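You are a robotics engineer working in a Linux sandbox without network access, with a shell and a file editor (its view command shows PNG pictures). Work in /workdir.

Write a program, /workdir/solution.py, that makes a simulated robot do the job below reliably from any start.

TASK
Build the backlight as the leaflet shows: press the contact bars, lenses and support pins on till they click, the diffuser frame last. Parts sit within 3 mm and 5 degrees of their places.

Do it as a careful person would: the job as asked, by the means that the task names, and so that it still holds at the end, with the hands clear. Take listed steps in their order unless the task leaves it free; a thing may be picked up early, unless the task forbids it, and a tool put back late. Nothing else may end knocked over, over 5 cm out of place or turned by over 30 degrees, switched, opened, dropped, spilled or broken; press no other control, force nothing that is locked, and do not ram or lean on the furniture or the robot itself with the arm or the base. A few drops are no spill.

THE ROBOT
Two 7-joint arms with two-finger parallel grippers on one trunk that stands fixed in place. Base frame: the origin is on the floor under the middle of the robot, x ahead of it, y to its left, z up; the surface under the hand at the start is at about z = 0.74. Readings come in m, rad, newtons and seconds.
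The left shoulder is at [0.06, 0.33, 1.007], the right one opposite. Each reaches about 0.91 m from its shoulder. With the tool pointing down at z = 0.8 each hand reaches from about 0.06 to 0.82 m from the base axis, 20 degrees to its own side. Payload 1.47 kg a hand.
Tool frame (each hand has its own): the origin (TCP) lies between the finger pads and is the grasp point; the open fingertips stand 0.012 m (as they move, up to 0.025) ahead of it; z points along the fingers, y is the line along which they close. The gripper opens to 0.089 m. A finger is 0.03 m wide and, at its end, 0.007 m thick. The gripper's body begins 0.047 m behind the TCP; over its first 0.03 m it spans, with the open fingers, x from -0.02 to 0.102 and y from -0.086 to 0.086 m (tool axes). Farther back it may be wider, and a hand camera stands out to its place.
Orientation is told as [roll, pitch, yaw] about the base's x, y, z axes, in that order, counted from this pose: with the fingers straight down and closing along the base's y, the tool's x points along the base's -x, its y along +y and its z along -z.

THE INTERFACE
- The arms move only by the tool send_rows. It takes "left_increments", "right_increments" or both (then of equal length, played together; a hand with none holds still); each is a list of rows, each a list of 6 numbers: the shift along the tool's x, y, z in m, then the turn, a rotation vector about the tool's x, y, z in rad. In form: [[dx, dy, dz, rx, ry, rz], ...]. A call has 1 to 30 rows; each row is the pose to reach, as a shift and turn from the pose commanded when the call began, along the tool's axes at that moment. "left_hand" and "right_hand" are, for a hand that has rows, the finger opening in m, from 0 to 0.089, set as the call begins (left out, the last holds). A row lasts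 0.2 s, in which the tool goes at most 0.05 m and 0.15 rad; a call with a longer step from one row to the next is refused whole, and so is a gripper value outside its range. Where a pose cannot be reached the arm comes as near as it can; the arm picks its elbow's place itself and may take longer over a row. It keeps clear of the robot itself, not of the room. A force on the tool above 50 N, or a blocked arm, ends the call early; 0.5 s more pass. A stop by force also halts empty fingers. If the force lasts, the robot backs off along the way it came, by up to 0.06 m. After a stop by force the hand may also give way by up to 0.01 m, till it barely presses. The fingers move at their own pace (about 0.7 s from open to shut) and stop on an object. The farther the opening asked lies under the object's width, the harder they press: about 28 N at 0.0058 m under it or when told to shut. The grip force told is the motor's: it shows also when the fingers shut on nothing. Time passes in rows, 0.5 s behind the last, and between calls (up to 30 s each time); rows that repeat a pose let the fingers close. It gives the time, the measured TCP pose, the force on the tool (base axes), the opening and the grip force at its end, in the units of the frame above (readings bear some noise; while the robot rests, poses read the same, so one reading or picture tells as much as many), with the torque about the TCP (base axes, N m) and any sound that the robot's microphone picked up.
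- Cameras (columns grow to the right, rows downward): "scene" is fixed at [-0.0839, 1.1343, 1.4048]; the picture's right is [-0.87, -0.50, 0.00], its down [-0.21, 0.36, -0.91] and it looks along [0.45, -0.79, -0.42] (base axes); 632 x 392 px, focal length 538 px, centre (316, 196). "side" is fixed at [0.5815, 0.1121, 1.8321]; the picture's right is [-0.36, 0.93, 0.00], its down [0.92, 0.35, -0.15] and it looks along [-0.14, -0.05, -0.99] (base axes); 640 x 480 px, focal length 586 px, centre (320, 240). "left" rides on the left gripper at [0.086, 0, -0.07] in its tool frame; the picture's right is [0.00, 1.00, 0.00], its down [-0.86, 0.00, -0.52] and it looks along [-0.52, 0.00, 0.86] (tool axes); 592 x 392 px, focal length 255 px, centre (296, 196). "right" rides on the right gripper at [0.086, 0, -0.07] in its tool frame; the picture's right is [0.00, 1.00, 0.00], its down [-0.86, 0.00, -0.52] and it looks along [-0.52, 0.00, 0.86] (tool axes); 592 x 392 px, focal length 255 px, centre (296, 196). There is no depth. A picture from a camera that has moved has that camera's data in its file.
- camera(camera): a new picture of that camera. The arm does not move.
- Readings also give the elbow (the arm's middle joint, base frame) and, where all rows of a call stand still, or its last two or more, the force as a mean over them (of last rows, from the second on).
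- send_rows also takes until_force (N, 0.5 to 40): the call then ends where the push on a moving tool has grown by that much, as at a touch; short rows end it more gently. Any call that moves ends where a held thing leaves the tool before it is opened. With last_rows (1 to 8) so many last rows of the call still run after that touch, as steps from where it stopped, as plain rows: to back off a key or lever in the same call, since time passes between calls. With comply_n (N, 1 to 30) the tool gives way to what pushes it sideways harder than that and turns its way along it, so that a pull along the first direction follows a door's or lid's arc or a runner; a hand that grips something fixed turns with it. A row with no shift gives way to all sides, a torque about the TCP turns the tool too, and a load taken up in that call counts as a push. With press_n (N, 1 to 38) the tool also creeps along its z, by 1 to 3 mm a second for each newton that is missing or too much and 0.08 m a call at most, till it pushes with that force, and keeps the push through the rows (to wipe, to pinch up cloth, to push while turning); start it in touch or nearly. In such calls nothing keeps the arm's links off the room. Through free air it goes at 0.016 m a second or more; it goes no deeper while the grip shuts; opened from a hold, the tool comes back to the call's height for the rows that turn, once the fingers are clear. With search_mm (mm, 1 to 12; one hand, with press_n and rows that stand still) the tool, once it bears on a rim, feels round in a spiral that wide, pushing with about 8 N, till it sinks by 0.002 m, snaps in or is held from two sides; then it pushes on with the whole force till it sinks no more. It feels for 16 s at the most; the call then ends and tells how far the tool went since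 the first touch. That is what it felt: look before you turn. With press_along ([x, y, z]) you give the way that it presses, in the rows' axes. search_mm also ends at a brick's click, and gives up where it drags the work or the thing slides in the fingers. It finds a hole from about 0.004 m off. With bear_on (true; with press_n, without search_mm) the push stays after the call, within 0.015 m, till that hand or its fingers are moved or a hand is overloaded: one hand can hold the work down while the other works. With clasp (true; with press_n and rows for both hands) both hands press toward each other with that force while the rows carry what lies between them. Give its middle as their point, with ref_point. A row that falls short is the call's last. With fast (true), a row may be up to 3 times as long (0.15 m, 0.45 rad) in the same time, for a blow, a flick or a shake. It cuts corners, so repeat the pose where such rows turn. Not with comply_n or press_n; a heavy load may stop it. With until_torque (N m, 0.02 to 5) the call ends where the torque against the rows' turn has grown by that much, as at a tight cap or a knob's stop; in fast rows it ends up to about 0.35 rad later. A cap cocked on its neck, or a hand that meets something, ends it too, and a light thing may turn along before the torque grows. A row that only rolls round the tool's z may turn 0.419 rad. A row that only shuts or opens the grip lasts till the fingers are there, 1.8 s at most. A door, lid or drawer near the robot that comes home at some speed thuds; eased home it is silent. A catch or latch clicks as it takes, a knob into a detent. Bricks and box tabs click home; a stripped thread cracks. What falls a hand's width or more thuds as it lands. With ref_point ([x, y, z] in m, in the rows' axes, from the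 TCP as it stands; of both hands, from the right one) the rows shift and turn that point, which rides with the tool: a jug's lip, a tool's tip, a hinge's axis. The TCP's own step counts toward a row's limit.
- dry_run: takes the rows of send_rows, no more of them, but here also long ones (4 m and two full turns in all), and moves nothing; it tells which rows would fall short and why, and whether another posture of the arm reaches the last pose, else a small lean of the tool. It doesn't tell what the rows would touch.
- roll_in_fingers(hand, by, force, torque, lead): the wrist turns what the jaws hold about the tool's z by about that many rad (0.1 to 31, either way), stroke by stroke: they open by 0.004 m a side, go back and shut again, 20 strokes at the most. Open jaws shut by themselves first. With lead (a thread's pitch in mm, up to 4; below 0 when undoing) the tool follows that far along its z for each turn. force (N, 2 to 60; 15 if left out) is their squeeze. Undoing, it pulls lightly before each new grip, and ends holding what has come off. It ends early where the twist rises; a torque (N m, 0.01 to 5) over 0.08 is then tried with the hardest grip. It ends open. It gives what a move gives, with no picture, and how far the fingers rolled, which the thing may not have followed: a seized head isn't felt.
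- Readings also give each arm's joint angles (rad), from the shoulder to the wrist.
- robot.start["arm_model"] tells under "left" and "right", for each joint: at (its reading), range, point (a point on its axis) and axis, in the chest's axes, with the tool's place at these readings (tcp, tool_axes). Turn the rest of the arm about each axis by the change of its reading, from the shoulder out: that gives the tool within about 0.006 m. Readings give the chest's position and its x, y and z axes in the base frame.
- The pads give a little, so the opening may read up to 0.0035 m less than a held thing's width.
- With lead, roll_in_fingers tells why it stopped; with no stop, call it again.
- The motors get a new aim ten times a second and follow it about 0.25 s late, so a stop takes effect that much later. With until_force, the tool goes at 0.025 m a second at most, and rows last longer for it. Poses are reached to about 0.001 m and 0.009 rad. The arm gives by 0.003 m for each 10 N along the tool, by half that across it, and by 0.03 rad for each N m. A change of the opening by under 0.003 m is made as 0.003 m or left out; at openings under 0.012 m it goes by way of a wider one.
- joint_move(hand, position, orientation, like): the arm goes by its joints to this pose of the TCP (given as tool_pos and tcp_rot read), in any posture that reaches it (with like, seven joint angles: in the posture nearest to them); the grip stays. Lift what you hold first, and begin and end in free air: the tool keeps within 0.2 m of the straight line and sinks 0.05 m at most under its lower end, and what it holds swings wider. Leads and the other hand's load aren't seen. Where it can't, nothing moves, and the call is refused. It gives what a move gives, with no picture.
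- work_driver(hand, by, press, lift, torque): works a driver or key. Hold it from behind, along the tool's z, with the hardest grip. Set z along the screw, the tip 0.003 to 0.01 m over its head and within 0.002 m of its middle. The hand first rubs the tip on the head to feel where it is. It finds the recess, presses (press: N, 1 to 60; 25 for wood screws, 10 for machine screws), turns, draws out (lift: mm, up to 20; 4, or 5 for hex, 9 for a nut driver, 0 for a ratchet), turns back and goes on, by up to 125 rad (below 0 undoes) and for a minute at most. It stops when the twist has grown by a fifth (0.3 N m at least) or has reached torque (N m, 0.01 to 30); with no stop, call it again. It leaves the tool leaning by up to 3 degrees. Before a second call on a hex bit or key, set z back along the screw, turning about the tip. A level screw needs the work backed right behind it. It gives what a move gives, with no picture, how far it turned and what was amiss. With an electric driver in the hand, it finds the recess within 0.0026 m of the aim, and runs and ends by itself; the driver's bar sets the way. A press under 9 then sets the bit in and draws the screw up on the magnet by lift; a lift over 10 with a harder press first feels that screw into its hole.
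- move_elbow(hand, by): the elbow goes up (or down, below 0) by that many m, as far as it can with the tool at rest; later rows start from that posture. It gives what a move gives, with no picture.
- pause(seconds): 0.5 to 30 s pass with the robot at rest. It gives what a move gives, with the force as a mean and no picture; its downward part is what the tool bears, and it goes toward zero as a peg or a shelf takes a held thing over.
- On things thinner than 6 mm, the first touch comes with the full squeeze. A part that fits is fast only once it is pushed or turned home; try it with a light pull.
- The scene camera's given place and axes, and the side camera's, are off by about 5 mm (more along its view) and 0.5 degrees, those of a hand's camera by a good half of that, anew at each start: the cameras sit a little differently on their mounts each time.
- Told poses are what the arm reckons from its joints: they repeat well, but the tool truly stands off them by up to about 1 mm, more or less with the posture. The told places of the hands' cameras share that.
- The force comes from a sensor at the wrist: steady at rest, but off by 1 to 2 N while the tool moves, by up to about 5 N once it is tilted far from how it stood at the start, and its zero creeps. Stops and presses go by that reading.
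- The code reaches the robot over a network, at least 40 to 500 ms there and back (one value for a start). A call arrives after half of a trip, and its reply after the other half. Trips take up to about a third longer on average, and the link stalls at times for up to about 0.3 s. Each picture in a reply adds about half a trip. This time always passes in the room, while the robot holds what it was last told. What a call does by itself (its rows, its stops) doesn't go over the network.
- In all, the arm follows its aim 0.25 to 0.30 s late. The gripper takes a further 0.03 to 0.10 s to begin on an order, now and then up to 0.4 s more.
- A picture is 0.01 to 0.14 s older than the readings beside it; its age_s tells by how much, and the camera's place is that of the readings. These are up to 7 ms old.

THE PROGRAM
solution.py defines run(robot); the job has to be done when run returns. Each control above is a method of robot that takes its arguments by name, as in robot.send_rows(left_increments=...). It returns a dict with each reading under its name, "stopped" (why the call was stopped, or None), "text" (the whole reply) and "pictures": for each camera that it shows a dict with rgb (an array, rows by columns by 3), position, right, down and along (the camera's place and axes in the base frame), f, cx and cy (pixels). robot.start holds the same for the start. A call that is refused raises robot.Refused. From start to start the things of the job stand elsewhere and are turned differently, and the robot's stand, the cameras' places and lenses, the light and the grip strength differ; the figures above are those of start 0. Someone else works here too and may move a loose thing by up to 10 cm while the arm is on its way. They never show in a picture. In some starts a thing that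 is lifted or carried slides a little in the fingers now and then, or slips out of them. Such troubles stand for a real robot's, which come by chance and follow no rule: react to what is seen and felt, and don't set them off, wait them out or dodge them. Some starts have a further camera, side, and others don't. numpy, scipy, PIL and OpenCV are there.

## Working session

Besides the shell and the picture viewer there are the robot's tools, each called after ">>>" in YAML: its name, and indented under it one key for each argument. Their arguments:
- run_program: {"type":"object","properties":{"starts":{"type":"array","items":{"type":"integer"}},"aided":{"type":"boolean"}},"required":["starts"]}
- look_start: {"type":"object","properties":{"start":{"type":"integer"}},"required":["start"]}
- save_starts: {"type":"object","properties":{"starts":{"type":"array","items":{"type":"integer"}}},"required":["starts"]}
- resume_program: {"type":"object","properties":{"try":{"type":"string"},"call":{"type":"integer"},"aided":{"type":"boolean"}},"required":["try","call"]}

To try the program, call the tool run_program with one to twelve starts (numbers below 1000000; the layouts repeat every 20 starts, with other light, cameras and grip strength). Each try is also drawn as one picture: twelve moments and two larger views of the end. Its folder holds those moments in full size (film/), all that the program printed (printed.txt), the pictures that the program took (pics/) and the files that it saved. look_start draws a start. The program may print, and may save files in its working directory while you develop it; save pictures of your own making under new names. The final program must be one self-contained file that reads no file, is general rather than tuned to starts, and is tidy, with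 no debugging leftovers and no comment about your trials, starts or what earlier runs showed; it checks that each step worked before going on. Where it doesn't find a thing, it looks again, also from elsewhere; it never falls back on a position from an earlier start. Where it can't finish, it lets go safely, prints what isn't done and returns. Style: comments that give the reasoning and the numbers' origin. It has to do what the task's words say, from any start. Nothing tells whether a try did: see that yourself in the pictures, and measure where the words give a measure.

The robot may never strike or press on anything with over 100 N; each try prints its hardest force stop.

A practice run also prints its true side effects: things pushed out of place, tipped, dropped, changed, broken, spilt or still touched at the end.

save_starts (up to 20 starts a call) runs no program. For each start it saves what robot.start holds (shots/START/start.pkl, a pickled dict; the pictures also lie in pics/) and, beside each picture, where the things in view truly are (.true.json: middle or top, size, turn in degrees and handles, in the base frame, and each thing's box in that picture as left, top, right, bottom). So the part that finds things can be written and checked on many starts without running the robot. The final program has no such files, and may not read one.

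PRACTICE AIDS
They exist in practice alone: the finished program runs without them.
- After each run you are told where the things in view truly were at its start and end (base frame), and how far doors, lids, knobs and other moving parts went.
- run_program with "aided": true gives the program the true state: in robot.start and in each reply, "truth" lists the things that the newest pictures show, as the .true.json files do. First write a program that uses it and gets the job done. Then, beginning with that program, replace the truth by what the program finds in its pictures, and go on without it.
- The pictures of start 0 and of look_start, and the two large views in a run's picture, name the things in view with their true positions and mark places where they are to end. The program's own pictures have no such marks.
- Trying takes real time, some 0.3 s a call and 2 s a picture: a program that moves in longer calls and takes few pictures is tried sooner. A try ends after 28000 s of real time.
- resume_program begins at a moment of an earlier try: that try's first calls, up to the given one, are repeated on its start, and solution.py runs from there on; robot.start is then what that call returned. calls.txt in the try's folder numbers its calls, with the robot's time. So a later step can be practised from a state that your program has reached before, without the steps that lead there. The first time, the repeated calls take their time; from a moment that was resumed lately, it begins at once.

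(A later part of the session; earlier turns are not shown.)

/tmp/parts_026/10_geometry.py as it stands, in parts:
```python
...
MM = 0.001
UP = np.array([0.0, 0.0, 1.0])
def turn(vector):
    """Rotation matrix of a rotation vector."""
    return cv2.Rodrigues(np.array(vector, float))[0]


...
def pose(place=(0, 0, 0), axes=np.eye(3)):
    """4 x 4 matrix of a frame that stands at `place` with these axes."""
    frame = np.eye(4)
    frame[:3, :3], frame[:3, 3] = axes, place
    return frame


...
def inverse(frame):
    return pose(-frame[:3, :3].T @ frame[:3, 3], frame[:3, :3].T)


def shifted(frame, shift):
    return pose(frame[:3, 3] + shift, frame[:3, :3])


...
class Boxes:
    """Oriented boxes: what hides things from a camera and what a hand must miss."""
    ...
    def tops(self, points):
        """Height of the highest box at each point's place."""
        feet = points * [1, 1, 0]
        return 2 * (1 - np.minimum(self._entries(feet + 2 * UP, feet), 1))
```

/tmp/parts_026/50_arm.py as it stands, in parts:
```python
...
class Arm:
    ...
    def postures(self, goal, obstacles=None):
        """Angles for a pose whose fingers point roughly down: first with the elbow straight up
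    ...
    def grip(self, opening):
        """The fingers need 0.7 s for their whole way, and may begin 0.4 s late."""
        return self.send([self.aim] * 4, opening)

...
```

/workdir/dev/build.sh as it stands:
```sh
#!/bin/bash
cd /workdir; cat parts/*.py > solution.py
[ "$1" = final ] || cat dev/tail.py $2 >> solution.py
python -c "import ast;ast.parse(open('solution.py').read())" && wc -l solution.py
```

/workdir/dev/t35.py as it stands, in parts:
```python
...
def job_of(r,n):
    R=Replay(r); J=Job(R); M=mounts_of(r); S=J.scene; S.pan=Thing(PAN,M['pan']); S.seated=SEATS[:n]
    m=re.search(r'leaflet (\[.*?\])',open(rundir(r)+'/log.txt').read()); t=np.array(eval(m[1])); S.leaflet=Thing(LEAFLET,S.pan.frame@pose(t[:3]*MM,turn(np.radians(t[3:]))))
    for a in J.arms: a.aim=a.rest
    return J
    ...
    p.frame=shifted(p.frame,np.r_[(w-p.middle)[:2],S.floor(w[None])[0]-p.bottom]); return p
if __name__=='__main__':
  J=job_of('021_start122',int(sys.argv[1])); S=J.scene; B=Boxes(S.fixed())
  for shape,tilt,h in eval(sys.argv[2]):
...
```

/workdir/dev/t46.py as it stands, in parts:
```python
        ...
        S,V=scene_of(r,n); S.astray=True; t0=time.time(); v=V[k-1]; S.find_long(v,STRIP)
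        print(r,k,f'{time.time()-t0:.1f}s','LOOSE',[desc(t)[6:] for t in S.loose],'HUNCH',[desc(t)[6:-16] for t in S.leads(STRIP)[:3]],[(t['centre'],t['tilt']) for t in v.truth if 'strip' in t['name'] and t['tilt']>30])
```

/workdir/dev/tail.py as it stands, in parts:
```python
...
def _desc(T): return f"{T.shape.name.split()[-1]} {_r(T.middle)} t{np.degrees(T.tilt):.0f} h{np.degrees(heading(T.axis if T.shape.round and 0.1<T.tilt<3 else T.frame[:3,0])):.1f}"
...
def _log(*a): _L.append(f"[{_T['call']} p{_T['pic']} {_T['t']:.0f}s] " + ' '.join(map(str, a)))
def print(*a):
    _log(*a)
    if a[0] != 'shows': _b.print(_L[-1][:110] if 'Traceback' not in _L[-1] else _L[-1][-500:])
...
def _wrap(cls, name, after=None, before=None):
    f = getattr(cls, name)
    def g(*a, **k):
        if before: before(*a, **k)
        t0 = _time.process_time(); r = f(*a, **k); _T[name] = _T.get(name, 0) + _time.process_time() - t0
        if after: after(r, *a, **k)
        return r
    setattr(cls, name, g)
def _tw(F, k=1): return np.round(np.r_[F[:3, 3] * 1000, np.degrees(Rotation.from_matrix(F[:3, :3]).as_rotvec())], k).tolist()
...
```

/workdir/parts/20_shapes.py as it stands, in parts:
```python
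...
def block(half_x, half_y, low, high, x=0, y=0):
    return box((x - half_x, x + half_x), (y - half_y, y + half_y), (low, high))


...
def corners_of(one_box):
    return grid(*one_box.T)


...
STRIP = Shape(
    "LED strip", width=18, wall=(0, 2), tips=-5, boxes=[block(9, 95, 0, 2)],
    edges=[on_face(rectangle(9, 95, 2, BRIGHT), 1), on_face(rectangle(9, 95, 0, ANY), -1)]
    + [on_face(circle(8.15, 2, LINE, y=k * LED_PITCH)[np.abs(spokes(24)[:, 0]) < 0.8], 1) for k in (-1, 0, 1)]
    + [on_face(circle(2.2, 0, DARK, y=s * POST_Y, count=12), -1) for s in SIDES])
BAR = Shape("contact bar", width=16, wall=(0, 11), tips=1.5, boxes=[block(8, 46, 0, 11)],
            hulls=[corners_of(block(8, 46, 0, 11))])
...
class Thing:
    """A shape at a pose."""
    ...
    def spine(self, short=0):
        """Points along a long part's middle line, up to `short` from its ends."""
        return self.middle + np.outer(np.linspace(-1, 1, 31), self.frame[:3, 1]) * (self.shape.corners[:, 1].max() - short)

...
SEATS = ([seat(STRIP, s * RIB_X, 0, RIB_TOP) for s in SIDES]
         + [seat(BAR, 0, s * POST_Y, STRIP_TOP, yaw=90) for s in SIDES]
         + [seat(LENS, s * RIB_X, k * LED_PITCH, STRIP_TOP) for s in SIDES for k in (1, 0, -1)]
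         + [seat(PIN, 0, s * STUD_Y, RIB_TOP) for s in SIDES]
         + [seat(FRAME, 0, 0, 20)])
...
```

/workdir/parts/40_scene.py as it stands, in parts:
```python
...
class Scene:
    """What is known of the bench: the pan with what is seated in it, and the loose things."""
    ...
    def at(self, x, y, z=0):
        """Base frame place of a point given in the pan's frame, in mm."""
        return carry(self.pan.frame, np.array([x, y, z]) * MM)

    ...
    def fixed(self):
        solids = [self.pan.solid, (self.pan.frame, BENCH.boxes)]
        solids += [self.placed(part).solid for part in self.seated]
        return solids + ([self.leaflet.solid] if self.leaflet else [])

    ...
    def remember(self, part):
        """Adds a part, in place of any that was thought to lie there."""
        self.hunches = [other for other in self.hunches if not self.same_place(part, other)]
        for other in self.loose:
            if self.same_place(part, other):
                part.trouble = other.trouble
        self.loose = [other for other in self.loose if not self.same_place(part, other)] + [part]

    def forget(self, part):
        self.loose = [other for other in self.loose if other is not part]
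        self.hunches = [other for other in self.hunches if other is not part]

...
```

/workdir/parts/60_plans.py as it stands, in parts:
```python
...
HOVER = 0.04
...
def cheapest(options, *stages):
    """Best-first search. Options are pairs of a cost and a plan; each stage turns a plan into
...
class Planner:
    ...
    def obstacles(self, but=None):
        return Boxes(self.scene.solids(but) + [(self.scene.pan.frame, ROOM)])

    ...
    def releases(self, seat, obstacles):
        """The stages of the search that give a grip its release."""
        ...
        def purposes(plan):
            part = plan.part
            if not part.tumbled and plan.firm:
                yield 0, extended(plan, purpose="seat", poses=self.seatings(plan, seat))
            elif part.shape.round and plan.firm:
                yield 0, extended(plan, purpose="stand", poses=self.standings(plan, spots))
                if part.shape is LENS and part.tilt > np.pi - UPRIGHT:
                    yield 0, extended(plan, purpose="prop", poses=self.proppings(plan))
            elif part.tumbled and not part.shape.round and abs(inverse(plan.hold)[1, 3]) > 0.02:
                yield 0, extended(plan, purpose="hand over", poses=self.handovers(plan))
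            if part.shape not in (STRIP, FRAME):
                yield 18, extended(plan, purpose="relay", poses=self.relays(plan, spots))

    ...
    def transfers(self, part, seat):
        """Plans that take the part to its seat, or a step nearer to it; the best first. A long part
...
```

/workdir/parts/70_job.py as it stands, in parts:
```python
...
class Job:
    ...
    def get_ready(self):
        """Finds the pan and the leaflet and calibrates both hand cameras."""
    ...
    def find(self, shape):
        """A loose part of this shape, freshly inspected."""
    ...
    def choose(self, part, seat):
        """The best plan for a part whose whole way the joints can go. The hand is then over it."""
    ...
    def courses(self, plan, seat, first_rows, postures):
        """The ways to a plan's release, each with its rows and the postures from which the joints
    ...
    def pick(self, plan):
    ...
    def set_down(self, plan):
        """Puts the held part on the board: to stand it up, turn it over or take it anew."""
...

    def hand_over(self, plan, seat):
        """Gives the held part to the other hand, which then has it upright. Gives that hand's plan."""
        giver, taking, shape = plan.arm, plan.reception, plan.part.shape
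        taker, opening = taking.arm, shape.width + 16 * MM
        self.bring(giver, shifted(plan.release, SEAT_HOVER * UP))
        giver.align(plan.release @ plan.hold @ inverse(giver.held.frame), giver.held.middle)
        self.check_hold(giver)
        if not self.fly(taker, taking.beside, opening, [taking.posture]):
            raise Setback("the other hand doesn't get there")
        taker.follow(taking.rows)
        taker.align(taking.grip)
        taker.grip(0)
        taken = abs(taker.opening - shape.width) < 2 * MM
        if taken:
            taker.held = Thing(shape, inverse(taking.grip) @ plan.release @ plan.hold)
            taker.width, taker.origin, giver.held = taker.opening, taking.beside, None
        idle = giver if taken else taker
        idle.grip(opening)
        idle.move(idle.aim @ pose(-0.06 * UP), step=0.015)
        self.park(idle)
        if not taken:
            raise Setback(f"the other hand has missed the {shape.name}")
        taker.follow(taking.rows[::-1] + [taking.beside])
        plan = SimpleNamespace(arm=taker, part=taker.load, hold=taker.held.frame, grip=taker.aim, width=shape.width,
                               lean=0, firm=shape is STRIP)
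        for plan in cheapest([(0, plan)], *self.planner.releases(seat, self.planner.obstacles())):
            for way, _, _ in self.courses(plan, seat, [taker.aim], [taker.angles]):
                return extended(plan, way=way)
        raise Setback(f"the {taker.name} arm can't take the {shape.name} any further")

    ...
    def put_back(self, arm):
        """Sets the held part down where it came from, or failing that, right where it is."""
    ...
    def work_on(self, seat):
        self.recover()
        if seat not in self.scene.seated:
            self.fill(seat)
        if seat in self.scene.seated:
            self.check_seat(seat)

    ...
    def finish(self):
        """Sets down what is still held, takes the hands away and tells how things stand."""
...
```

```bash
cd /workdir; cat parts/20_shapes*; cat dev/ed.py dev/lg.sh dev/show.py
```

```text
# ---------------------------------------------------------------- shapes

# How an edge looks: its inner side is brighter or darker, it is a thin dark line, or it is
# any change of colour (a part between the fingers is in their shadow).
BRIGHT, DARK, LINE, ANY = 1, -1, 2, 0


def box(xs, ys, zs):
    return np.array([sorted(xs), sorted(ys), sorted(zs)], float).T * MM


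def block(half_x, half_y, low, high, x=0, y=0):
    return box((x - half_x, x + half_x), (y - half_y, y + half_y), (low, high))


def walls(half_x, half_y, thick, low, high):
    """The four sides of an open box."""
    return ([box((s * half_x, s * (half_x - thick)), (-half_y, half_y), (low, high)) for s in (1, -1)]
            + [box((-half_x, half_x), (s * half_y, s * (half_y - thick)), (low, high)) for s in (1, -1)])


def edge_rows(points, tangents, look, facing):
    """Edge samples: point, tangent (inner side on its left), the direction that the camera has
    to be in for the edge to show (zero: any) and its look."""
    return np.column_stack([points * MM, tangents, facing, np.full(len(points), look)])


def wall_facing(tangents, side):
    """side 1: the edge shows with the wall outside it; -1: with the wall inside it; 0: always."""
    return side * np.cross(tangents, UP) - 0.1 * abs(side) * UP


def rectangle(half_x, half_y, z, look, side=0, x=0, y=0, pitch=5):
    corners = np.array([[1, -1], [1, 1], [-1, 1], [-1, -1], [1, -1]]) * [half_x, half_y] + [x, y]
    rows = []
    for a, b in zip(corners, corners[1:]):
        count = max(2, int(np.linalg.norm(b - a) / pitch))
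        share = (np.arange(count)[:, None] + 1) / (count + 1)
        tangents = np.tile(np.r_[unit(b - a), 0], (count, 1))
        points = np.column_stack([a + share * (b - a), np.full(count, z)])
        rows.append(edge_rows(points, tangents, look, wall_facing(tangents, side)))
    return np.vstack(rows)


def spokes(count):
    angles = (np.arange(count) + 0.5) * 2 * np.pi / count
    return np.column_stack([np.cos(angles), np.sin(angles), np.zeros(count)])


def circle(radius, z, look, side=0, x=0, y=0, count=24):
    tangents = np.cross(UP, spokes(count))
    return edge_rows(radius * spokes(count) + [x, y, z], tangents, look, wall_facing(tangents, side))


def on_face(rows, side):
    """Edges of the top (side 1) or the underside (-1), which show only from that side."""
    return np.column_stack([rows[:, :3], side * rows[:, 3:6], np.tile(side * UP, (len(rows), 1)), rows[:, 9]])


def revolved(*profile):
    """Corner points of a convex round body from its (radius, height) profile."""
    return np.vstack([radius * spokes(32) + [0, 0, z] for radius, z in profile]) * MM


def corners_of(one_box):
    return grid(*one_box.T)


class Shape:
    """boxes bound it; edges are its fixed edges; hulls are convex pieces whose outline depends
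    on the view. A loose part is gripped across its x axis: there it is `width` thick and has a
    straight wall between the heights `wall`. The fingertips may come down to the height `tips`
    without meeting what lies round its seat."""

    def __init__(self, name, boxes, edges=(), hulls=(), look=ANY, width=0, wall=(0, 0), tips=0, round_part=False):
        self.name, self.boxes, self.hulls, self.look = name, np.array(boxes), hulls, look
        self.edges = np.vstack(edges) if len(edges) else np.zeros((0, 10))
        self.width, self.wall, self.tips, self.round = width * MM, np.array(wall) * MM, tips * MM, round_part
        self.corners = np.vstack(hulls if round_part else [corners_of(one) for one in self.boxes])


# The pan's frame: origin under its middle on the board, x away from the robot, y along it.
RIB_X, POST_Y, STUD_Y, RIB_TOP, STRIP_TOP, LED_PITCH, LED_HEIGHT = 33, 83, 24, 10, 12, 48, 2.4
RAIL_Y, RAIL_XS, RAIL_TOP = 66.5, (-185, -100), 9
BOARD_XS, BOARD_YS, TABLE_TOP = (-205, 115), (-380, 420), -10
SIDES = (1, -1)

PAN = Shape(
    "pan",
    boxes=walls(70, 120, 2.5, 0, 28) + [block(70, 120, 0, 3)]
    + [block(6, 93, 0, RIB_TOP, x=s * RIB_X) for s in SIDES]
    + [block(7.5, 7.5, 0, RIB_TOP, y=s * STUD_Y) for s in SIDES]
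    + [block(2, 2, 0, 15, y=s * STUD_Y) for s in SIDES]
    + [block(1.7, 1.7, 0, 23, s * RIB_X, t * POST_Y) for s in SIDES for t in SIDES],
    edges=[rectangle(70, 120, 28, BRIGHT), rectangle(67.5, 117.5, 28, DARK, side=-1)]
    + [rectangle(6, 93, RIB_TOP, BRIGHT, side=1, x=s * RIB_X) for s in SIDES]
    + [circle(7.5, RIB_TOP, BRIGHT, side=1, y=s * STUD_Y) for s in SIDES])

# What is fixed round the pan, in its frame: table, board, the board's two back walls, the
# brackets of the pan's nest and the rails that the strips come on.
BENCH = Shape(
    "bench",
    boxes=[block(900, 900, -60, TABLE_TOP), box(BOARD_XS, BOARD_YS, (TABLE_TOP, 0)),
           box((107, 115), (-380, -200), (TABLE_TOP, 42)), box((107, 115), (240, 420), (TABLE_TOP, 42))]
    + [box((s * 70, s * 78), (t * 106, t * 128), (0, 8)) for s in SIDES for t in SIDES]
    + [box((s * 56, s * 78), (t * 120, t * 128), (0, 8)) for s in SIDES for t in SIDES]
    + [box(RAIL_XS, (s * RAIL_Y - 3, s * RAIL_Y + 3), (0, RAIL_TOP)) for s in SIDES])

# The room's wall stands 0.26 m to the right of the board; hand and elbow stay 5 cm off it.
ROOM = np.array([box((-900, 900), (-900, -590), (-100, 900))])

# The leaflet's frame: origin in the middle of its lower edge, z out of the page, x up the page.
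LEAFLET = Shape("leaflet", boxes=[box((0, 315), (-210, 210), (-200, 0))],
                edges=[rectangle(157, 210, 0, BRIGHT, x=157, pitch=8)])
LEAFLET_SLOPE, LEAFLET_LIP = np.radians(55.7), -3

# A loose part's frame: origin in the middle of its underside, z up when it stands upright.
STRIP = Shape(
    "LED strip", width=18, wall=(0, 2), tips=-5, boxes=[block(9, 95, 0, 2)],
    edges=[on_face(rectangle(9, 95, 2, BRIGHT), 1), on_face(rectangle(9, 95, 0, ANY), -1)]
    + [on_face(circle(8.15, 2, LINE, y=k * LED_PITCH)[np.abs(spokes(24)[:, 0]) < 0.8], 1) for k in (-1, 0, 1)]
    + [on_face(circle(2.2, 0, DARK, y=s * POST_Y, count=12), -1) for s in SIDES])
BAR = Shape("contact bar", width=16, wall=(0, 11), tips=1.5, boxes=[block(8, 46, 0, 11)],
            hulls=[corners_of(block(8, 46, 0, 11))])
LENS = Shape("lens", width=18, wall=(0, 5.6), tips=1, round_part=True,
             boxes=[block(7, 7, 0, 9), block(9, 4.5, 0, 7), block(4.5, 9, 0, 7)],
             hulls=[revolved((9, 0), (9, 5.6), (8, 7.5), (6.4, 8.6), (4, 9))])
PIN = Shape("support pin", width=14, wall=(0, 9), tips=1.5, round_part=True,
            boxes=[block(7, 7, 0, 9), block(3, 3, 9, 17.6)],
            hulls=[revolved((7, 0), (7, 9)), revolved((3.5, 9), (0.7, 17.6))])
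DIFFUSER_TOP = 10.5
FRAME = Shape(
    "diffuser frame", width=8, wall=(11, 22), tips=12.5,
    boxes=walls(74, 124, 7.6, 0, 22) + [block(66, 116, 8, DIFFUSER_TOP)],
    edges=[rectangle(74, 124, 22, DARK, side=-1), rectangle(74, 124, 0, DARK, side=1),
           rectangle(66.4, 116.4, 22, BRIGHT, side=1), rectangle(66.4, 116.4, DIFFUSER_TOP, BRIGHT, side=-1)])

# Edges that show while a flat face (given by its normal) is turned to the camera: the crease at
# its rim and, on a bar, the copper stripe and the holes.
FACES = {PIN: [(circle(7, 9, ANY, side=1, count=32), UP), (circle(7, 0, ANY, side=1, count=32), -UP)],
         LENS: [(circle(9, 0, ANY, side=1, count=40), -UP)],
         BAR: [(rectangle(8, 46, 11, ANY, side=1, pitch=3), UP), (rectangle(8, 46, 0, ANY, side=1, pitch=3), -UP),
               (rectangle(2.2, 22.2, 11, BRIGHT, pitch=3), UP)]
         + [(circle(2.6, 11, DARK, y=s * RIB_X, count=12), UP) for s in SIDES]}
# A lens on its back shows little but its underside: its upright wall is as dark as the board.
LENS_UNDERSIDE = on_face(circle(9, 0, BRIGHT, count=40), -1)


# A lens or pin that leans less than this is taken as standing upright.
UPRIGHT = np.radians(12)


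class Thing:
    """A shape at a pose."""

    def __init__(self, shape, frame):
        self.shape, self.frame = shape, frame
        self.seen = False  # whether it has been looked at closely, or only sighted
        self.fresh = False  # whether the robot has just put it there
        self.trouble = 0  # how often no grip was found for it
        self.score = 0  # how well it fitted the picture

    @property
    def middle(self):
        """Middle of its main body (for a pin, without the spike)."""
        return carry(self.frame, self.shape.boxes[0].mean(0) * UP)

    @property
    def axis(self):
        return self.frame[:3, 2]

    @property
    def bottom(self):
        return float(carry(self.frame, self.shape.corners)[:, 2].min())

    @property
    def tilt(self):
        return angle_between(self.axis, UP)

    @property
    def upper(self):
        """Normal of a long part's upper face. A strip can rest on two of its faces, a bar on four."""
        faces = [self.axis, -self.axis, self.frame[:3, 0], -self.frame[:3, 0]]
        return max(faces[:{STRIP: 2, BAR: 4}.get(self.shape, 1)], key=lambda face: face[2])

    @property
    def tumbled(self):
        """Whether it lies on its side or back, however the ground under it slopes."""
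        return self.tilt > UPRIGHT if self.shape.round else self.upper @ self.axis < 0.5

    @property
    def solid(self):
        return self.frame, self.shape.boxes

    def spine(self, short=0):
        """Points along a long part's middle line, up to `short` from its ends."""
        return self.middle + np.outer(np.linspace(-1, 1, 31), self.frame[:3, 1]) * (self.shape.corners[:, 1].max() - short)

    def turned(self, vector):
        """A copy that is turned about its middle."""
        return Thing(self.shape, pivot(self.middle, vector) @ self.frame)


def seat(shape, x, y, z, yaw=0):
    return Thing(shape, pose(np.array([x, y, z]) * MM, turn(np.radians(yaw) * UP)))


# The seats in the pan's frame, in the order of the leaflet's steps.
SEATS = ([seat(STRIP, s * RIB_X, 0, RIB_TOP) for s in SIDES]
         + [seat(BAR, 0, s * POST_Y, STRIP_TOP, yaw=90) for s in SIDES]
         + [seat(LENS, s * RIB_X, k * LED_PITCH, STRIP_TOP) for s in SIDES for k in (1, 0, -1)]
         + [seat(PIN, 0, s * STUD_Y, RIB_TOP) for s in SIDES]
         + [seat(FRAME, 0, 0, 20)])


def fingertip(opening):
    """How far the fingertips stand ahead of the TCP: they swing on 55 mm links, from 12 mm
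    when open to 25.2 mm at an opening of 18.4 mm."""
    return (25.2 - 55 + np.sqrt(55 ** 2 - (opening / MM / 2 - 9.2) ** 2)) * MM


def hand_boxes(opening, grow=0):
    """The hand in its tool frame; `grow` widens the fingers outward, in mm. From 8 mm behind its
    tip a finger has a round boss on its back (felt out on a wall: 15 mm wide and thick). Then
    come the two steps of its plate, its knuckle and link, and the body, camera and wrist."""
    half, tip = opening / MM / 2, fingertip(opening) / MM
    steps = [(4.5, 15.5, tip - 40, tip - 8), (7.7, 15.5, tip - 40, tip - 11),
             (15, 7, tip - 17.5, tip + grow), (15, 11.5, tip - 40, tip - 17.5 + grow),
             (17, 18, tip - 55, tip - 40 + grow), (19, 38, -47, tip - 55 + grow)]
    fingers = [box((-wide - grow, wide + grow), (s * half, s * (half + thick + grow)), (back, front))
               for wide, thick, back, front in steps for s in SIDES]
    return np.array(fingers + [box((-20, 20), (-60, 60), (-77, -47)), box((20, 102), (-25, 25), (-95, -47)),
                               box((-42, 42), (-52, 52), (-150, -77)), block(45, 45, -290, -150)])


# Which of these boxes are the fingers, which the rest, and which show in the hand's pictures.
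FINGERS, BODY, IN_SIGHT = slice(8), slice(8, None), slice(4, 12)


def finger_outline(opening):
    """The outline of the open fingers as the hand's own camera sees it, in the tool frame: of
    each finger the pad's far side and end, the tip, and the two steps of its back."""
    lines = [((-13.7, 0, -30), (-13.7, 0, -8)), ((-10, 0, -2.7), (10, 0, -2.7)), ((15, 3, -2.3), (15, 5.5, -2.3)),
             ((15, 7.9, -5), (15, 7.9, -14)), ((15, 9, -23), (15, 9, -33))]
    rows = []
    for (start, end), side in itertools.product(lines, SIDES):
        points = np.linspace(start, end, 3 + int(np.ptp([start, end], axis=0).max() / 2))
        points = (points + np.array([0, opening / 2, fingertip(opening)]) / MM) * [1, side, 1]
        tangents = np.tile(-side * unit(points[-1] - points[0]), (len(points), 1))
        rows.append(edge_rows(points, tangents, DARK, 0 * points))
    return Shape("fingers", hand_boxes(opening)[FINGERS], rows)
def sub(f, a, b, n=1):
    f = path(f); s = open(f).read(); assert s.count(a) == n, (f, a, s.count(a)); open(f, 'w').write(s.replace(a, b))
def cut(f, a, b, new):
    f = path(f); s = open(f).read(); i = s.index(a); j = s.index(b, i) if b else len(s); open(f, 'w').write(s[:i] + new + s[j:])
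def path(f):
    import glob
    return glob.glob(f'/workdir/parts/*{f}.py')[0] if '/' not in f else f
#!/bin/bash
# lg.sh run pattern [width]
grep -E "$2" /workdir/runs/$1*/log.txt -h | cut -c1-${3:-200}
exec(open('/workdir/dev/lab.py').read())
# show.py cols scale run:pic ...
ims=[]; C={}
for a in sys.argv[3:]:
    r,k=a.split(':')
    if r not in C: C[r]=recviews(r,mounts_of(r))
    v=C[r][int(k)-1]; ims.append(overlay(v,[],sc=float(sys.argv[2])))
save(ims,int(sys.argv[1]))
```

```bash
cd /workdir; dev/build.sh dev; cat dev/lab.py | head -60; cat > dev/t47.py <<'E'
exec(open('/workdir/dev/t35.py').read().split("if __name__")[0])
def putl(S,shape,x,y,roll,h):
    p=Thing(shape,pose(axes=S.pan.frame[:3,:3]@turn(np.radians(h)*UP)@turn([0,np.radians(roll),0]))); w=S.at(x,y)
    top=Boxes(S.fixed()).tops(p.spine()-p.middle+w).max()
    p.frame=shifted(p.frame,np.r_[(w-p.middle)[:2],top-p.bottom+(2.4*MM if shape is STRIP else 0)]); return p
J=job_of('021_start122',0); S=J.scene
for shape,roll,x,y,h in [(BAR,90,-100,250,20),(BAR,270,-100,250,20),(BAR,180,-100,250,70),(BAR,90,-20,170,100),(BAR,180,0,0,0),(BAR,90,0,30,90),(BAR,180,-150,0,40),(BAR,90,60,300,-30),(STRIP,180,-140,0,0),(STRIP,180,-95,20,5),(STRIP,180,13,0,0),(STRIP,180,33,0,0),(STRIP,180,-33,60,10)]:
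    S.seated=SEATS[:2] if shape is BAR else []
    p=putl(S,shape,x,y,roll,h); S.loose=[p]; t0=time.time(); seat=SEATS[2 if shape is BAR else 0]
    out='none'; obstacles=J.planner.obstacles(but=p)
    for k,plan in enumerate(itertools.islice(J.planner.transfers(p,seat),600)):
        arm,above=plan.arm,shifted(plan.grip,-HOVER*plan.down)
        c=next(J.courses(plan,seat,[plan.grip,above],list(arm.postures(above,obstacles))),None)
        if c:
            out=f"{k} {arm.name} {plan.purpose} {np.round(plan.style,1)} rel {np.round(plan.release[:3,3],3)} z{np.round(plan.release[:3,2],2)}"
            if plan.purpose=='hand over':
                r=plan.reception; out+=f" taker z{np.round(r.grip[:3,2],2)}"
                # onward
                t=r.arm; hold=inverse(r.grip)@plan.release@plan.hold; aim=t.aim; t.aim=r.beside
                q=SimpleNamespace(arm=t,part=Thing(shape,r.beside@hold),hold=hold,grip=r.beside,width=shape.width,lean=0,firm=shape is STRIP); S.loose=[]
                nxt=next((q2 for q2 in cheapest([(0,q)],*J.planner.releases(seat,J.planner.obstacles())) if next(J.courses(q2,seat,[r.beside],[r.posture]),None)),None)
                out+=f" tilt {np.degrees(q.part.tilt):.0f} next {nxt and nxt.purpose}"; t.aim=aim
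            break
    print(shape.name,roll,x,y,h,out,f'{time.time()-t0:.1f}s',flush=True)
E
python dev/t47.py
```

```text
2589 solution.py
import glob,pickle,sys,time,json,os
exec(''.join(open(f).read() for f in sorted(glob.glob('/workdir/parts/*.py'))))
np.set_printoptions(precision=2,suppress=True,linewidth=160)
R0=np.diag([-1.,1,-1])
def told(P): return pose(P['position'],turn(rotation_vector(np.column_stack([P['right'],P['down'],P['along']]))))
def load(f): return pickle.load(open(f,'rb'))
def oldview(f,mount=np.eye(4),h='right'):
    P=load(f); s=P['state']; tool=pose(s[h+'_tool_pos'],Rotation.from_euler('xyz',s[h+'_tcp_rot']).as_matrix()@R0)
    v=View(P,tool,inverse(tool)@told(P)@mount,s[h+'_grip_width']); v.truth=P.get('truth'); v.name=f[-12:-4]; return v
def from_truth(t):
    sh={'led strip':STRIP,'contact bar':BAR,'led lens':LENS,'support pin':PIN,'diffuser frame':FRAME,'backlight pan':PAN}.get(t['name'])
    if sh is None: return None
    hz={STRIP:2,BAR:5.5,LENS:4.5,PIN:8.75,FRAME:11,PAN:14}[sh]*MM; a=np.radians(t['yaw'])
    R=turn([0,0,a+(0 if sh is BAR or sh.round else np.pi/2)])
    if t['tilt'] and sh.round: R=R@turn([0,np.radians(t['tilt']),0])
    return Thing(sh,pose(np.array(t['centre'])-hz*R[:,2],R))
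def overlay(v,things,cover=(),sc=2,crop=None,boxes=(),shaded=False,gamma=.7):
    im=cv2.resize(v.rgb,None,fx=sc,fy=sc,interpolation=cv2.INTER_CUBIC); im=(np.clip(im/255,0,1)**gamma*255).astype('uint8')[:,:,::-1].copy()
    S=lambda p:tuple(np.round(((p+.5)*sc-.5)*16).astype(int))
    for t in things:
        p,n,l=v.edges(t,cover,shaded)
        if not len(p): continue
        o,c=v.match(p,n,l,2)
        for q,oo,cc in zip(v.project(p),o,c): cv2.circle(im,S(q),12,(0,255,0) if abs(oo)<.7 and cc>.4 else (0,0,255),-1,cv2.LINE_AA,4)
    for F,B in boxes:
        for b in B:
            c=carry(F,corners_of(b))
            for i in range(8):
                for j in(1,2,4):
                    if not i&j:
                        L=np.linspace(c[i],c[i|j],20); L=L[v.local(L)[:,2]>.02]
                        if len(L)>1: cv2.line(im,S(v.project(L[0])),S(v.project(L[-1])),(255,0,255),1,cv2.LINE_AA,4)
    if crop is not None:
        (u,w),r=v.project(np.array(crop[0])),crop[1]; im=cv2.getRectSubPix(im,(2*r*sc,2*r*sc),(float(u*sc),float(w*sc)))
    cv2.putText(im,getattr(v,'name',''),(3,12),0,.45,(0,255,255),1)
    return im
def save(ims,n,f='/workdir/pics/m.png'):
    h=max(i.shape[0] for i in ims); w=max(i.shape[1] for i in ims)
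    W=np.zeros((h*((len(ims)+n-1)//n),w*n,3),np.uint8)
    for k,i in enumerate(ims): W[k//n*h:k//n*h+i.shape[0],k%n*w:k%n*w+i.shape[1]]=i
    cv2.imwrite(f,W)
def tw(F): return np.r_[F[:3,3]*1000,np.degrees(Rotation.from_matrix(F[:3,:3]).as_rotvec())]
def rundir(r): return sorted(glob.glob(f'/workdir/runs/{r}*'))[0] if not os.path.isdir(r) else r
import zlib
def picfiles(r): return sorted((f for f in glob.glob(rundir(r)+'/pics/*.png') if not os.path.basename(f).startswith('000_')),key=lambda f:int(os.path.basename(f).split('_')[0]))
def loadrec(r): return pickle.loads(zlib.decompress(open(rundir(r)+'/rec.pkl','rb').read()))
def decode(rep,r):
    rep=dict(rep); rep['pictures']={c:dict(p,rgb=cv2.imread(picfiles(r)[p['rgb']])[:,:,::-1].copy()) for c,p in rep['pictures'].items()}; return rep
def jsonviews(r):
    out=[]
    for f in picfiles(r):
        P=json.load(open(f[:-3]+'json')); P['rgb']=cv2.imread(f)[:,:,::-1].copy(); v=View(P,told(P)@inverse(CAMERA),CAMERA,.088); v.name=f'p{len(out)+1}'; out.append(v)
    return out
class recviews:
    """all pictures of a try, made on demand; index = picture number - 1"""
    def __init__(s,r,mounts={}):
        R={}; s.items=[]; s.r=r; s.mounts=mounts; s.files=picfiles(r)
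        for name,args,rep in loadrec(r):
            if isinstance(rep,str): continue
            R.update(rep)
contact bar 90 -100 250 20 0 left hand over [7. 0. 0.] rel [0.41 0.01 0.86] z[ 0.   -0.71 -0.71] taker z[ 0.    0.71 -0.71] tilt 0 next relay 0.2s
contact bar 270 -100 250 20 0 left hand over [7. 0. 0.] rel [0.41 0.01 0.86] z[ 0.   -0.71 -0.71] taker z[ 0.    0.71 -0.71] tilt 0 next relay 0.2s
contact bar 180 -100 250 70 0 left hand over [7. 0. 0.] rel [0.41 0.02 0.88] z[ 0. -1. -0.] taker z[-0.  1.  0.] tilt 0 next relay 0.2s
contact bar 90 -20 170 100 0 right hand over [7. 0. 0.] rel [ 0.35 -0.01  0.86] z[ 0.    0.71 -0.71] taker z[ 0.   -0.71 -0.71] tilt 0 next relay 0.2s
contact bar 180 0 0 0 0 left hand over [7. 0. 0.] rel [0.41 0.02 0.88] z[ 0. -1. -0.] taker z[-0.  1.  0.] tilt 0 next relay 0.3s
contact bar 90 0 30 90 0 right hand over [7. 0. 0.] rel [ 0.35 -0.01  0.86] z[ 0.    0.71 -0.71] taker z[-0.   -0.71 -0.71] tilt 0 next relay 0.2s
contact bar 180 -150 0 40 0 left hand over [7. 0. 0.] rel [0.41 0.02 0.88] z[ 0. -1. -0.] taker z[-0.  1.  0.] tilt 0 next relay 0.2s
contact bar 90 60 300 -30 0 left hand over [7. 0. 0.] rel [0.35 0.01 0.86] z[ 0.   -0.71 -0.71] taker z[ 0.    0.71 -0.71] tilt 0 next relay 0.1s
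LED strip 180 -140 0 0 0 left hand over [7. 0. 0.] rel [0.41 0.02 0.88] z[ 0. -1. -0.] taker z[-0.  1.  0.] tilt 0 next seat 0.2s
LED strip 180 -95 20 5 0 right hand over [20.  0.  0.] rel [ 0.46 -0.02  0.88] z[ 0.  1. -0.] taker z[ 0. -1.  0.] tilt 0 next seat 0.2s
LED strip 180 13 0 0 none 0.0s
LED strip 180 33 0 0 0 left hand over [7. 0. 0.] rel [0.41 0.02 0.88] z[ 0. -1. -0.] taker z[-0.  1.  0.] tilt 0 next seat 0.3s
LED strip 180 -33 60 10 0 left hand over [ 7.  0. 12.] rel [0.36 0.03 0.88] z[ 0. -1. -0.] taker z[0.21 0.98 0.  ] tilt 0 next seat 0.2s
```

```bash
cd /workdir; cat > dev/d6.py <<'E'
def _flip(job, seat, roll):
    shape = seat.shape
    part = job.find(shape); job.scene.forget(part)
    keep = dict(vars(shape)); place = part.frame.copy(); mid = part.middle
    if roll == 90:
        shape.boxes = np.array([block(5.5, 46, 0, 16)]); shape.corners = corners_of(shape.boxes[0]); shape.width = 11 * MM
    axes = part.frame[:3, :3] @ turn([0, np.radians(roll), 0])
    fake = Thing(shape, pose(mid - axes @ (shape.boxes[0].mean(0) * UP), axes)); job.scene.remember(fake)
    refit = Scene.refit; Scene.refit = lambda *a: True
    try:
        plan = job.choose(fake, seat); job.pick(plan); _log('FLIP', plan.purpose)
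        plan = job.hand_over(plan, seat); arm = plan.arm
        if shape is STRIP:
            arm.origin = min((shifted(place, 3 * MM * UP) @ pose(axes=turn(y * UP)) @ inverse(arm.held.frame) for y in (0, np.pi)), key=arm.strain)
            job.put_back(arm)
        else:
            job.set_down(plan)
    finally:
        Scene.refit = refit; vars(shape).update(keep)
    got = job.scene.loose[-1]; got.fresh = True; got.frame = pose(got.frame[:3, 3], got.frame[:3, :3]); job.scene.astray = True
    _log('FLIPPED', _desc(got))
_wrap(Job, 'hand_over', lambda r, j, p, s: _log('  handed to', r.arm.name, r.purpose, 'w', r.arm.opening, _tw(r.arm.held.frame)))
def _run(robot):
    job = Job(robot); job.get_ready()
    for seat, roll in zip(SEATS[:4], (180, 0, 180, 90)):
        try:
            if roll: _flip(job, seat, roll)
        except Setback as s: _log('Setback in flip', s)
        for _ in range(7):
            try: job.work_on(seat)
            except Setback as s: _log('Setback', s)
            except GiveUp as s: print('GiveUp', s); break
            if seat in job.done: break
        if seat not in job.done: break
    job.finish()
E
dev/build.sh dev "dev/d6.py"
```

```text
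2624 solution.py
```

>>> run_program:
  starts: [143,144]
  aided: true

```text
start 143: the program ran to its end; ended at 849 s after 393 calls; force stops 0; side effects: none; picture: runs/027_start143/film.png
truly, at the start (base frame, m): led strip middle [0.306, -0.095, 0.761], turned -90.0 degrees; led strip middle [0.354, -0.095, 0.761], turned -90.0 degrees; led lens middle [0.473, -0.295, 0.754], turned -90.0 degrees; led lens middle [0.473, -0.35, 0.754], turned -90.0 degrees; led lens middle [0.563, -0.351, 0.754], turned 89.0 degrees; led lens middle [0.317, -0.316, 0.754], turned 131.0 degrees; led lens middle [0.563, -0.469, 0.754], turned -27.0 degrees; led lens middle [0.528, -0.405, 0.754], turned -90.0 degrees; support pin middle [0.403, -0.31, 0.759], turned -90.0 degrees; contact bar middle [0.33, 0.225, 0.755], turned -90.0 degrees; support pin middle [0.434, -0.338, 0.757], turned 39.0 degrees; contact bar middle [0.33, 0.155, 0.755], turned -90.0 degrees; diffuser frame middle [0.483, 0.193, 0.761], turned -90.0 degrees; backlight work board middle [0.428, -0.075, 0.766], turned -90.0 degrees; backlight pan middle [0.473, -0.095, 0.764], turned -90.0 degrees; backlight leaflet middle [0.737, -0.059, 0.873], turned -84.0 degrees
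truly, at the end (base frame, m): led strip middle [0.506, -0.096, 0.762], turned -90.0 degrees; led strip middle [0.439, -0.096, 0.762], turned -90.0 degrees; led lens middle [0.473, -0.295, 0.754], turned -90.0 degrees; led lens middle [0.473, -0.35, 0.754], turned -90.0 degrees; led lens middle [0.563, -0.351, 0.754], turned 89.0 degrees; led lens middle [0.317, -0.316, 0.754], turned 131.0 degrees; led lens middle [0.563, -0.469, 0.754], turned -27.0 degrees; led lens middle [0.528, -0.405, 0.754], turned -90.0 degrees; support pin middle [0.403, -0.31, 0.759], turned -90.0 degrees; contact bar middle [0.472, -0.179, 0.767], turned -90.0 degrees; support pin middle [0.435, -0.341, 0.757], turned -64.0 degrees; contact bar middle [0.472, -0.013, 0.767], turned -90.0 degrees; diffuser frame middle [0.483, 0.193, 0.761], turned -90.0 degrees; backlight pan middle [0.472, -0.096, 0.764], turned -90.0 degrees; backlight work board middle [0.428, -0.075, 0.766], turned -90.0 degrees
[393 p48 849s] Not fitted: 6 x lens, 2 x support pin, 1 x diffuser frame.

start 144: the program ran to its end; ended at 857 s after 387 calls; force stops 0; side effects: none; picture: runs/027_start144/film.png
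truly, at the start (base frame, m): led strip middle [0.306, -0.045, 0.761], turned -90.0 degrees; led strip middle [0.354, -0.045, 0.761], turned -90.0 degrees; led lens middle [0.473, -0.245, 0.754], turned -90.0 degrees; led lens middle [0.473, -0.3, 0.754], turned -90.0 degrees; led lens middle [0.569, -0.413, 0.754], turned -175.0 degrees; led lens middle [0.479, -0.193, 0.754], turned -107.0 degrees; led lens middle [0.561, -0.304, 0.754], turned -84.0 degrees; led lens middle [0.528, -0.355, 0.754], turned -90.0 degrees; support pin middle [0.403, -0.26, 0.759], turned -90.0 degrees; contact bar middle [0.33, 0.275, 0.755], turned -90.0 degrees; support pin middle [0.28, -0.282, 0.757], turned -176.0 degrees; contact bar middle [0.33, 0.205, 0.755], turned -90.0 degrees; diffuser frame middle [0.483, 0.243, 0.761], turned -90.0 degrees; backlight work board middle [0.428, -0.025, 0.766], turned -90.0 degrees; backlight pan middle [0.473, -0.045, 0.764], turned -90.0 degrees; backlight leaflet middle [0.741, 0.048, 0.873], turned -81.0 degrees
truly, at the end (base frame, m): led strip middle [0.506, -0.044, 0.762], turned -90.0 degrees; led strip middle [0.439, -0.044, 0.762], turned -90.0 degrees; led lens middle [0.473, -0.245, 0.754], turned -90.0 degrees; led lens middle [0.473, -0.3, 0.754], turned -90.0 degrees; led lens middle [0.569, -0.413, 0.754], turned -175.0 degrees; led lens middle [0.479, -0.193, 0.754], turned -107.0 degrees; led lens middle [0.561, -0.304, 0.754], turned -84.0 degrees; led lens middle [0.528, -0.355, 0.754], turned -90.0 degrees; support pin middle [0.403, -0.26, 0.759], turned -90.0 degrees; contact bar middle [0.472, -0.127, 0.767], turned -90.0 degrees; support pin middle [0.28, -0.281, 0.757], turned 94.0 degrees; contact bar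 middle [0.472, 0.039, 0.767], turned -90.0 degrees; diffuser frame middle [0.483, 0.243, 0.761], turned -90.0 degrees
[387 p46 857s] Not fitted: 6 x lens, 2 x support pin, 1 x diffuser frame.
```

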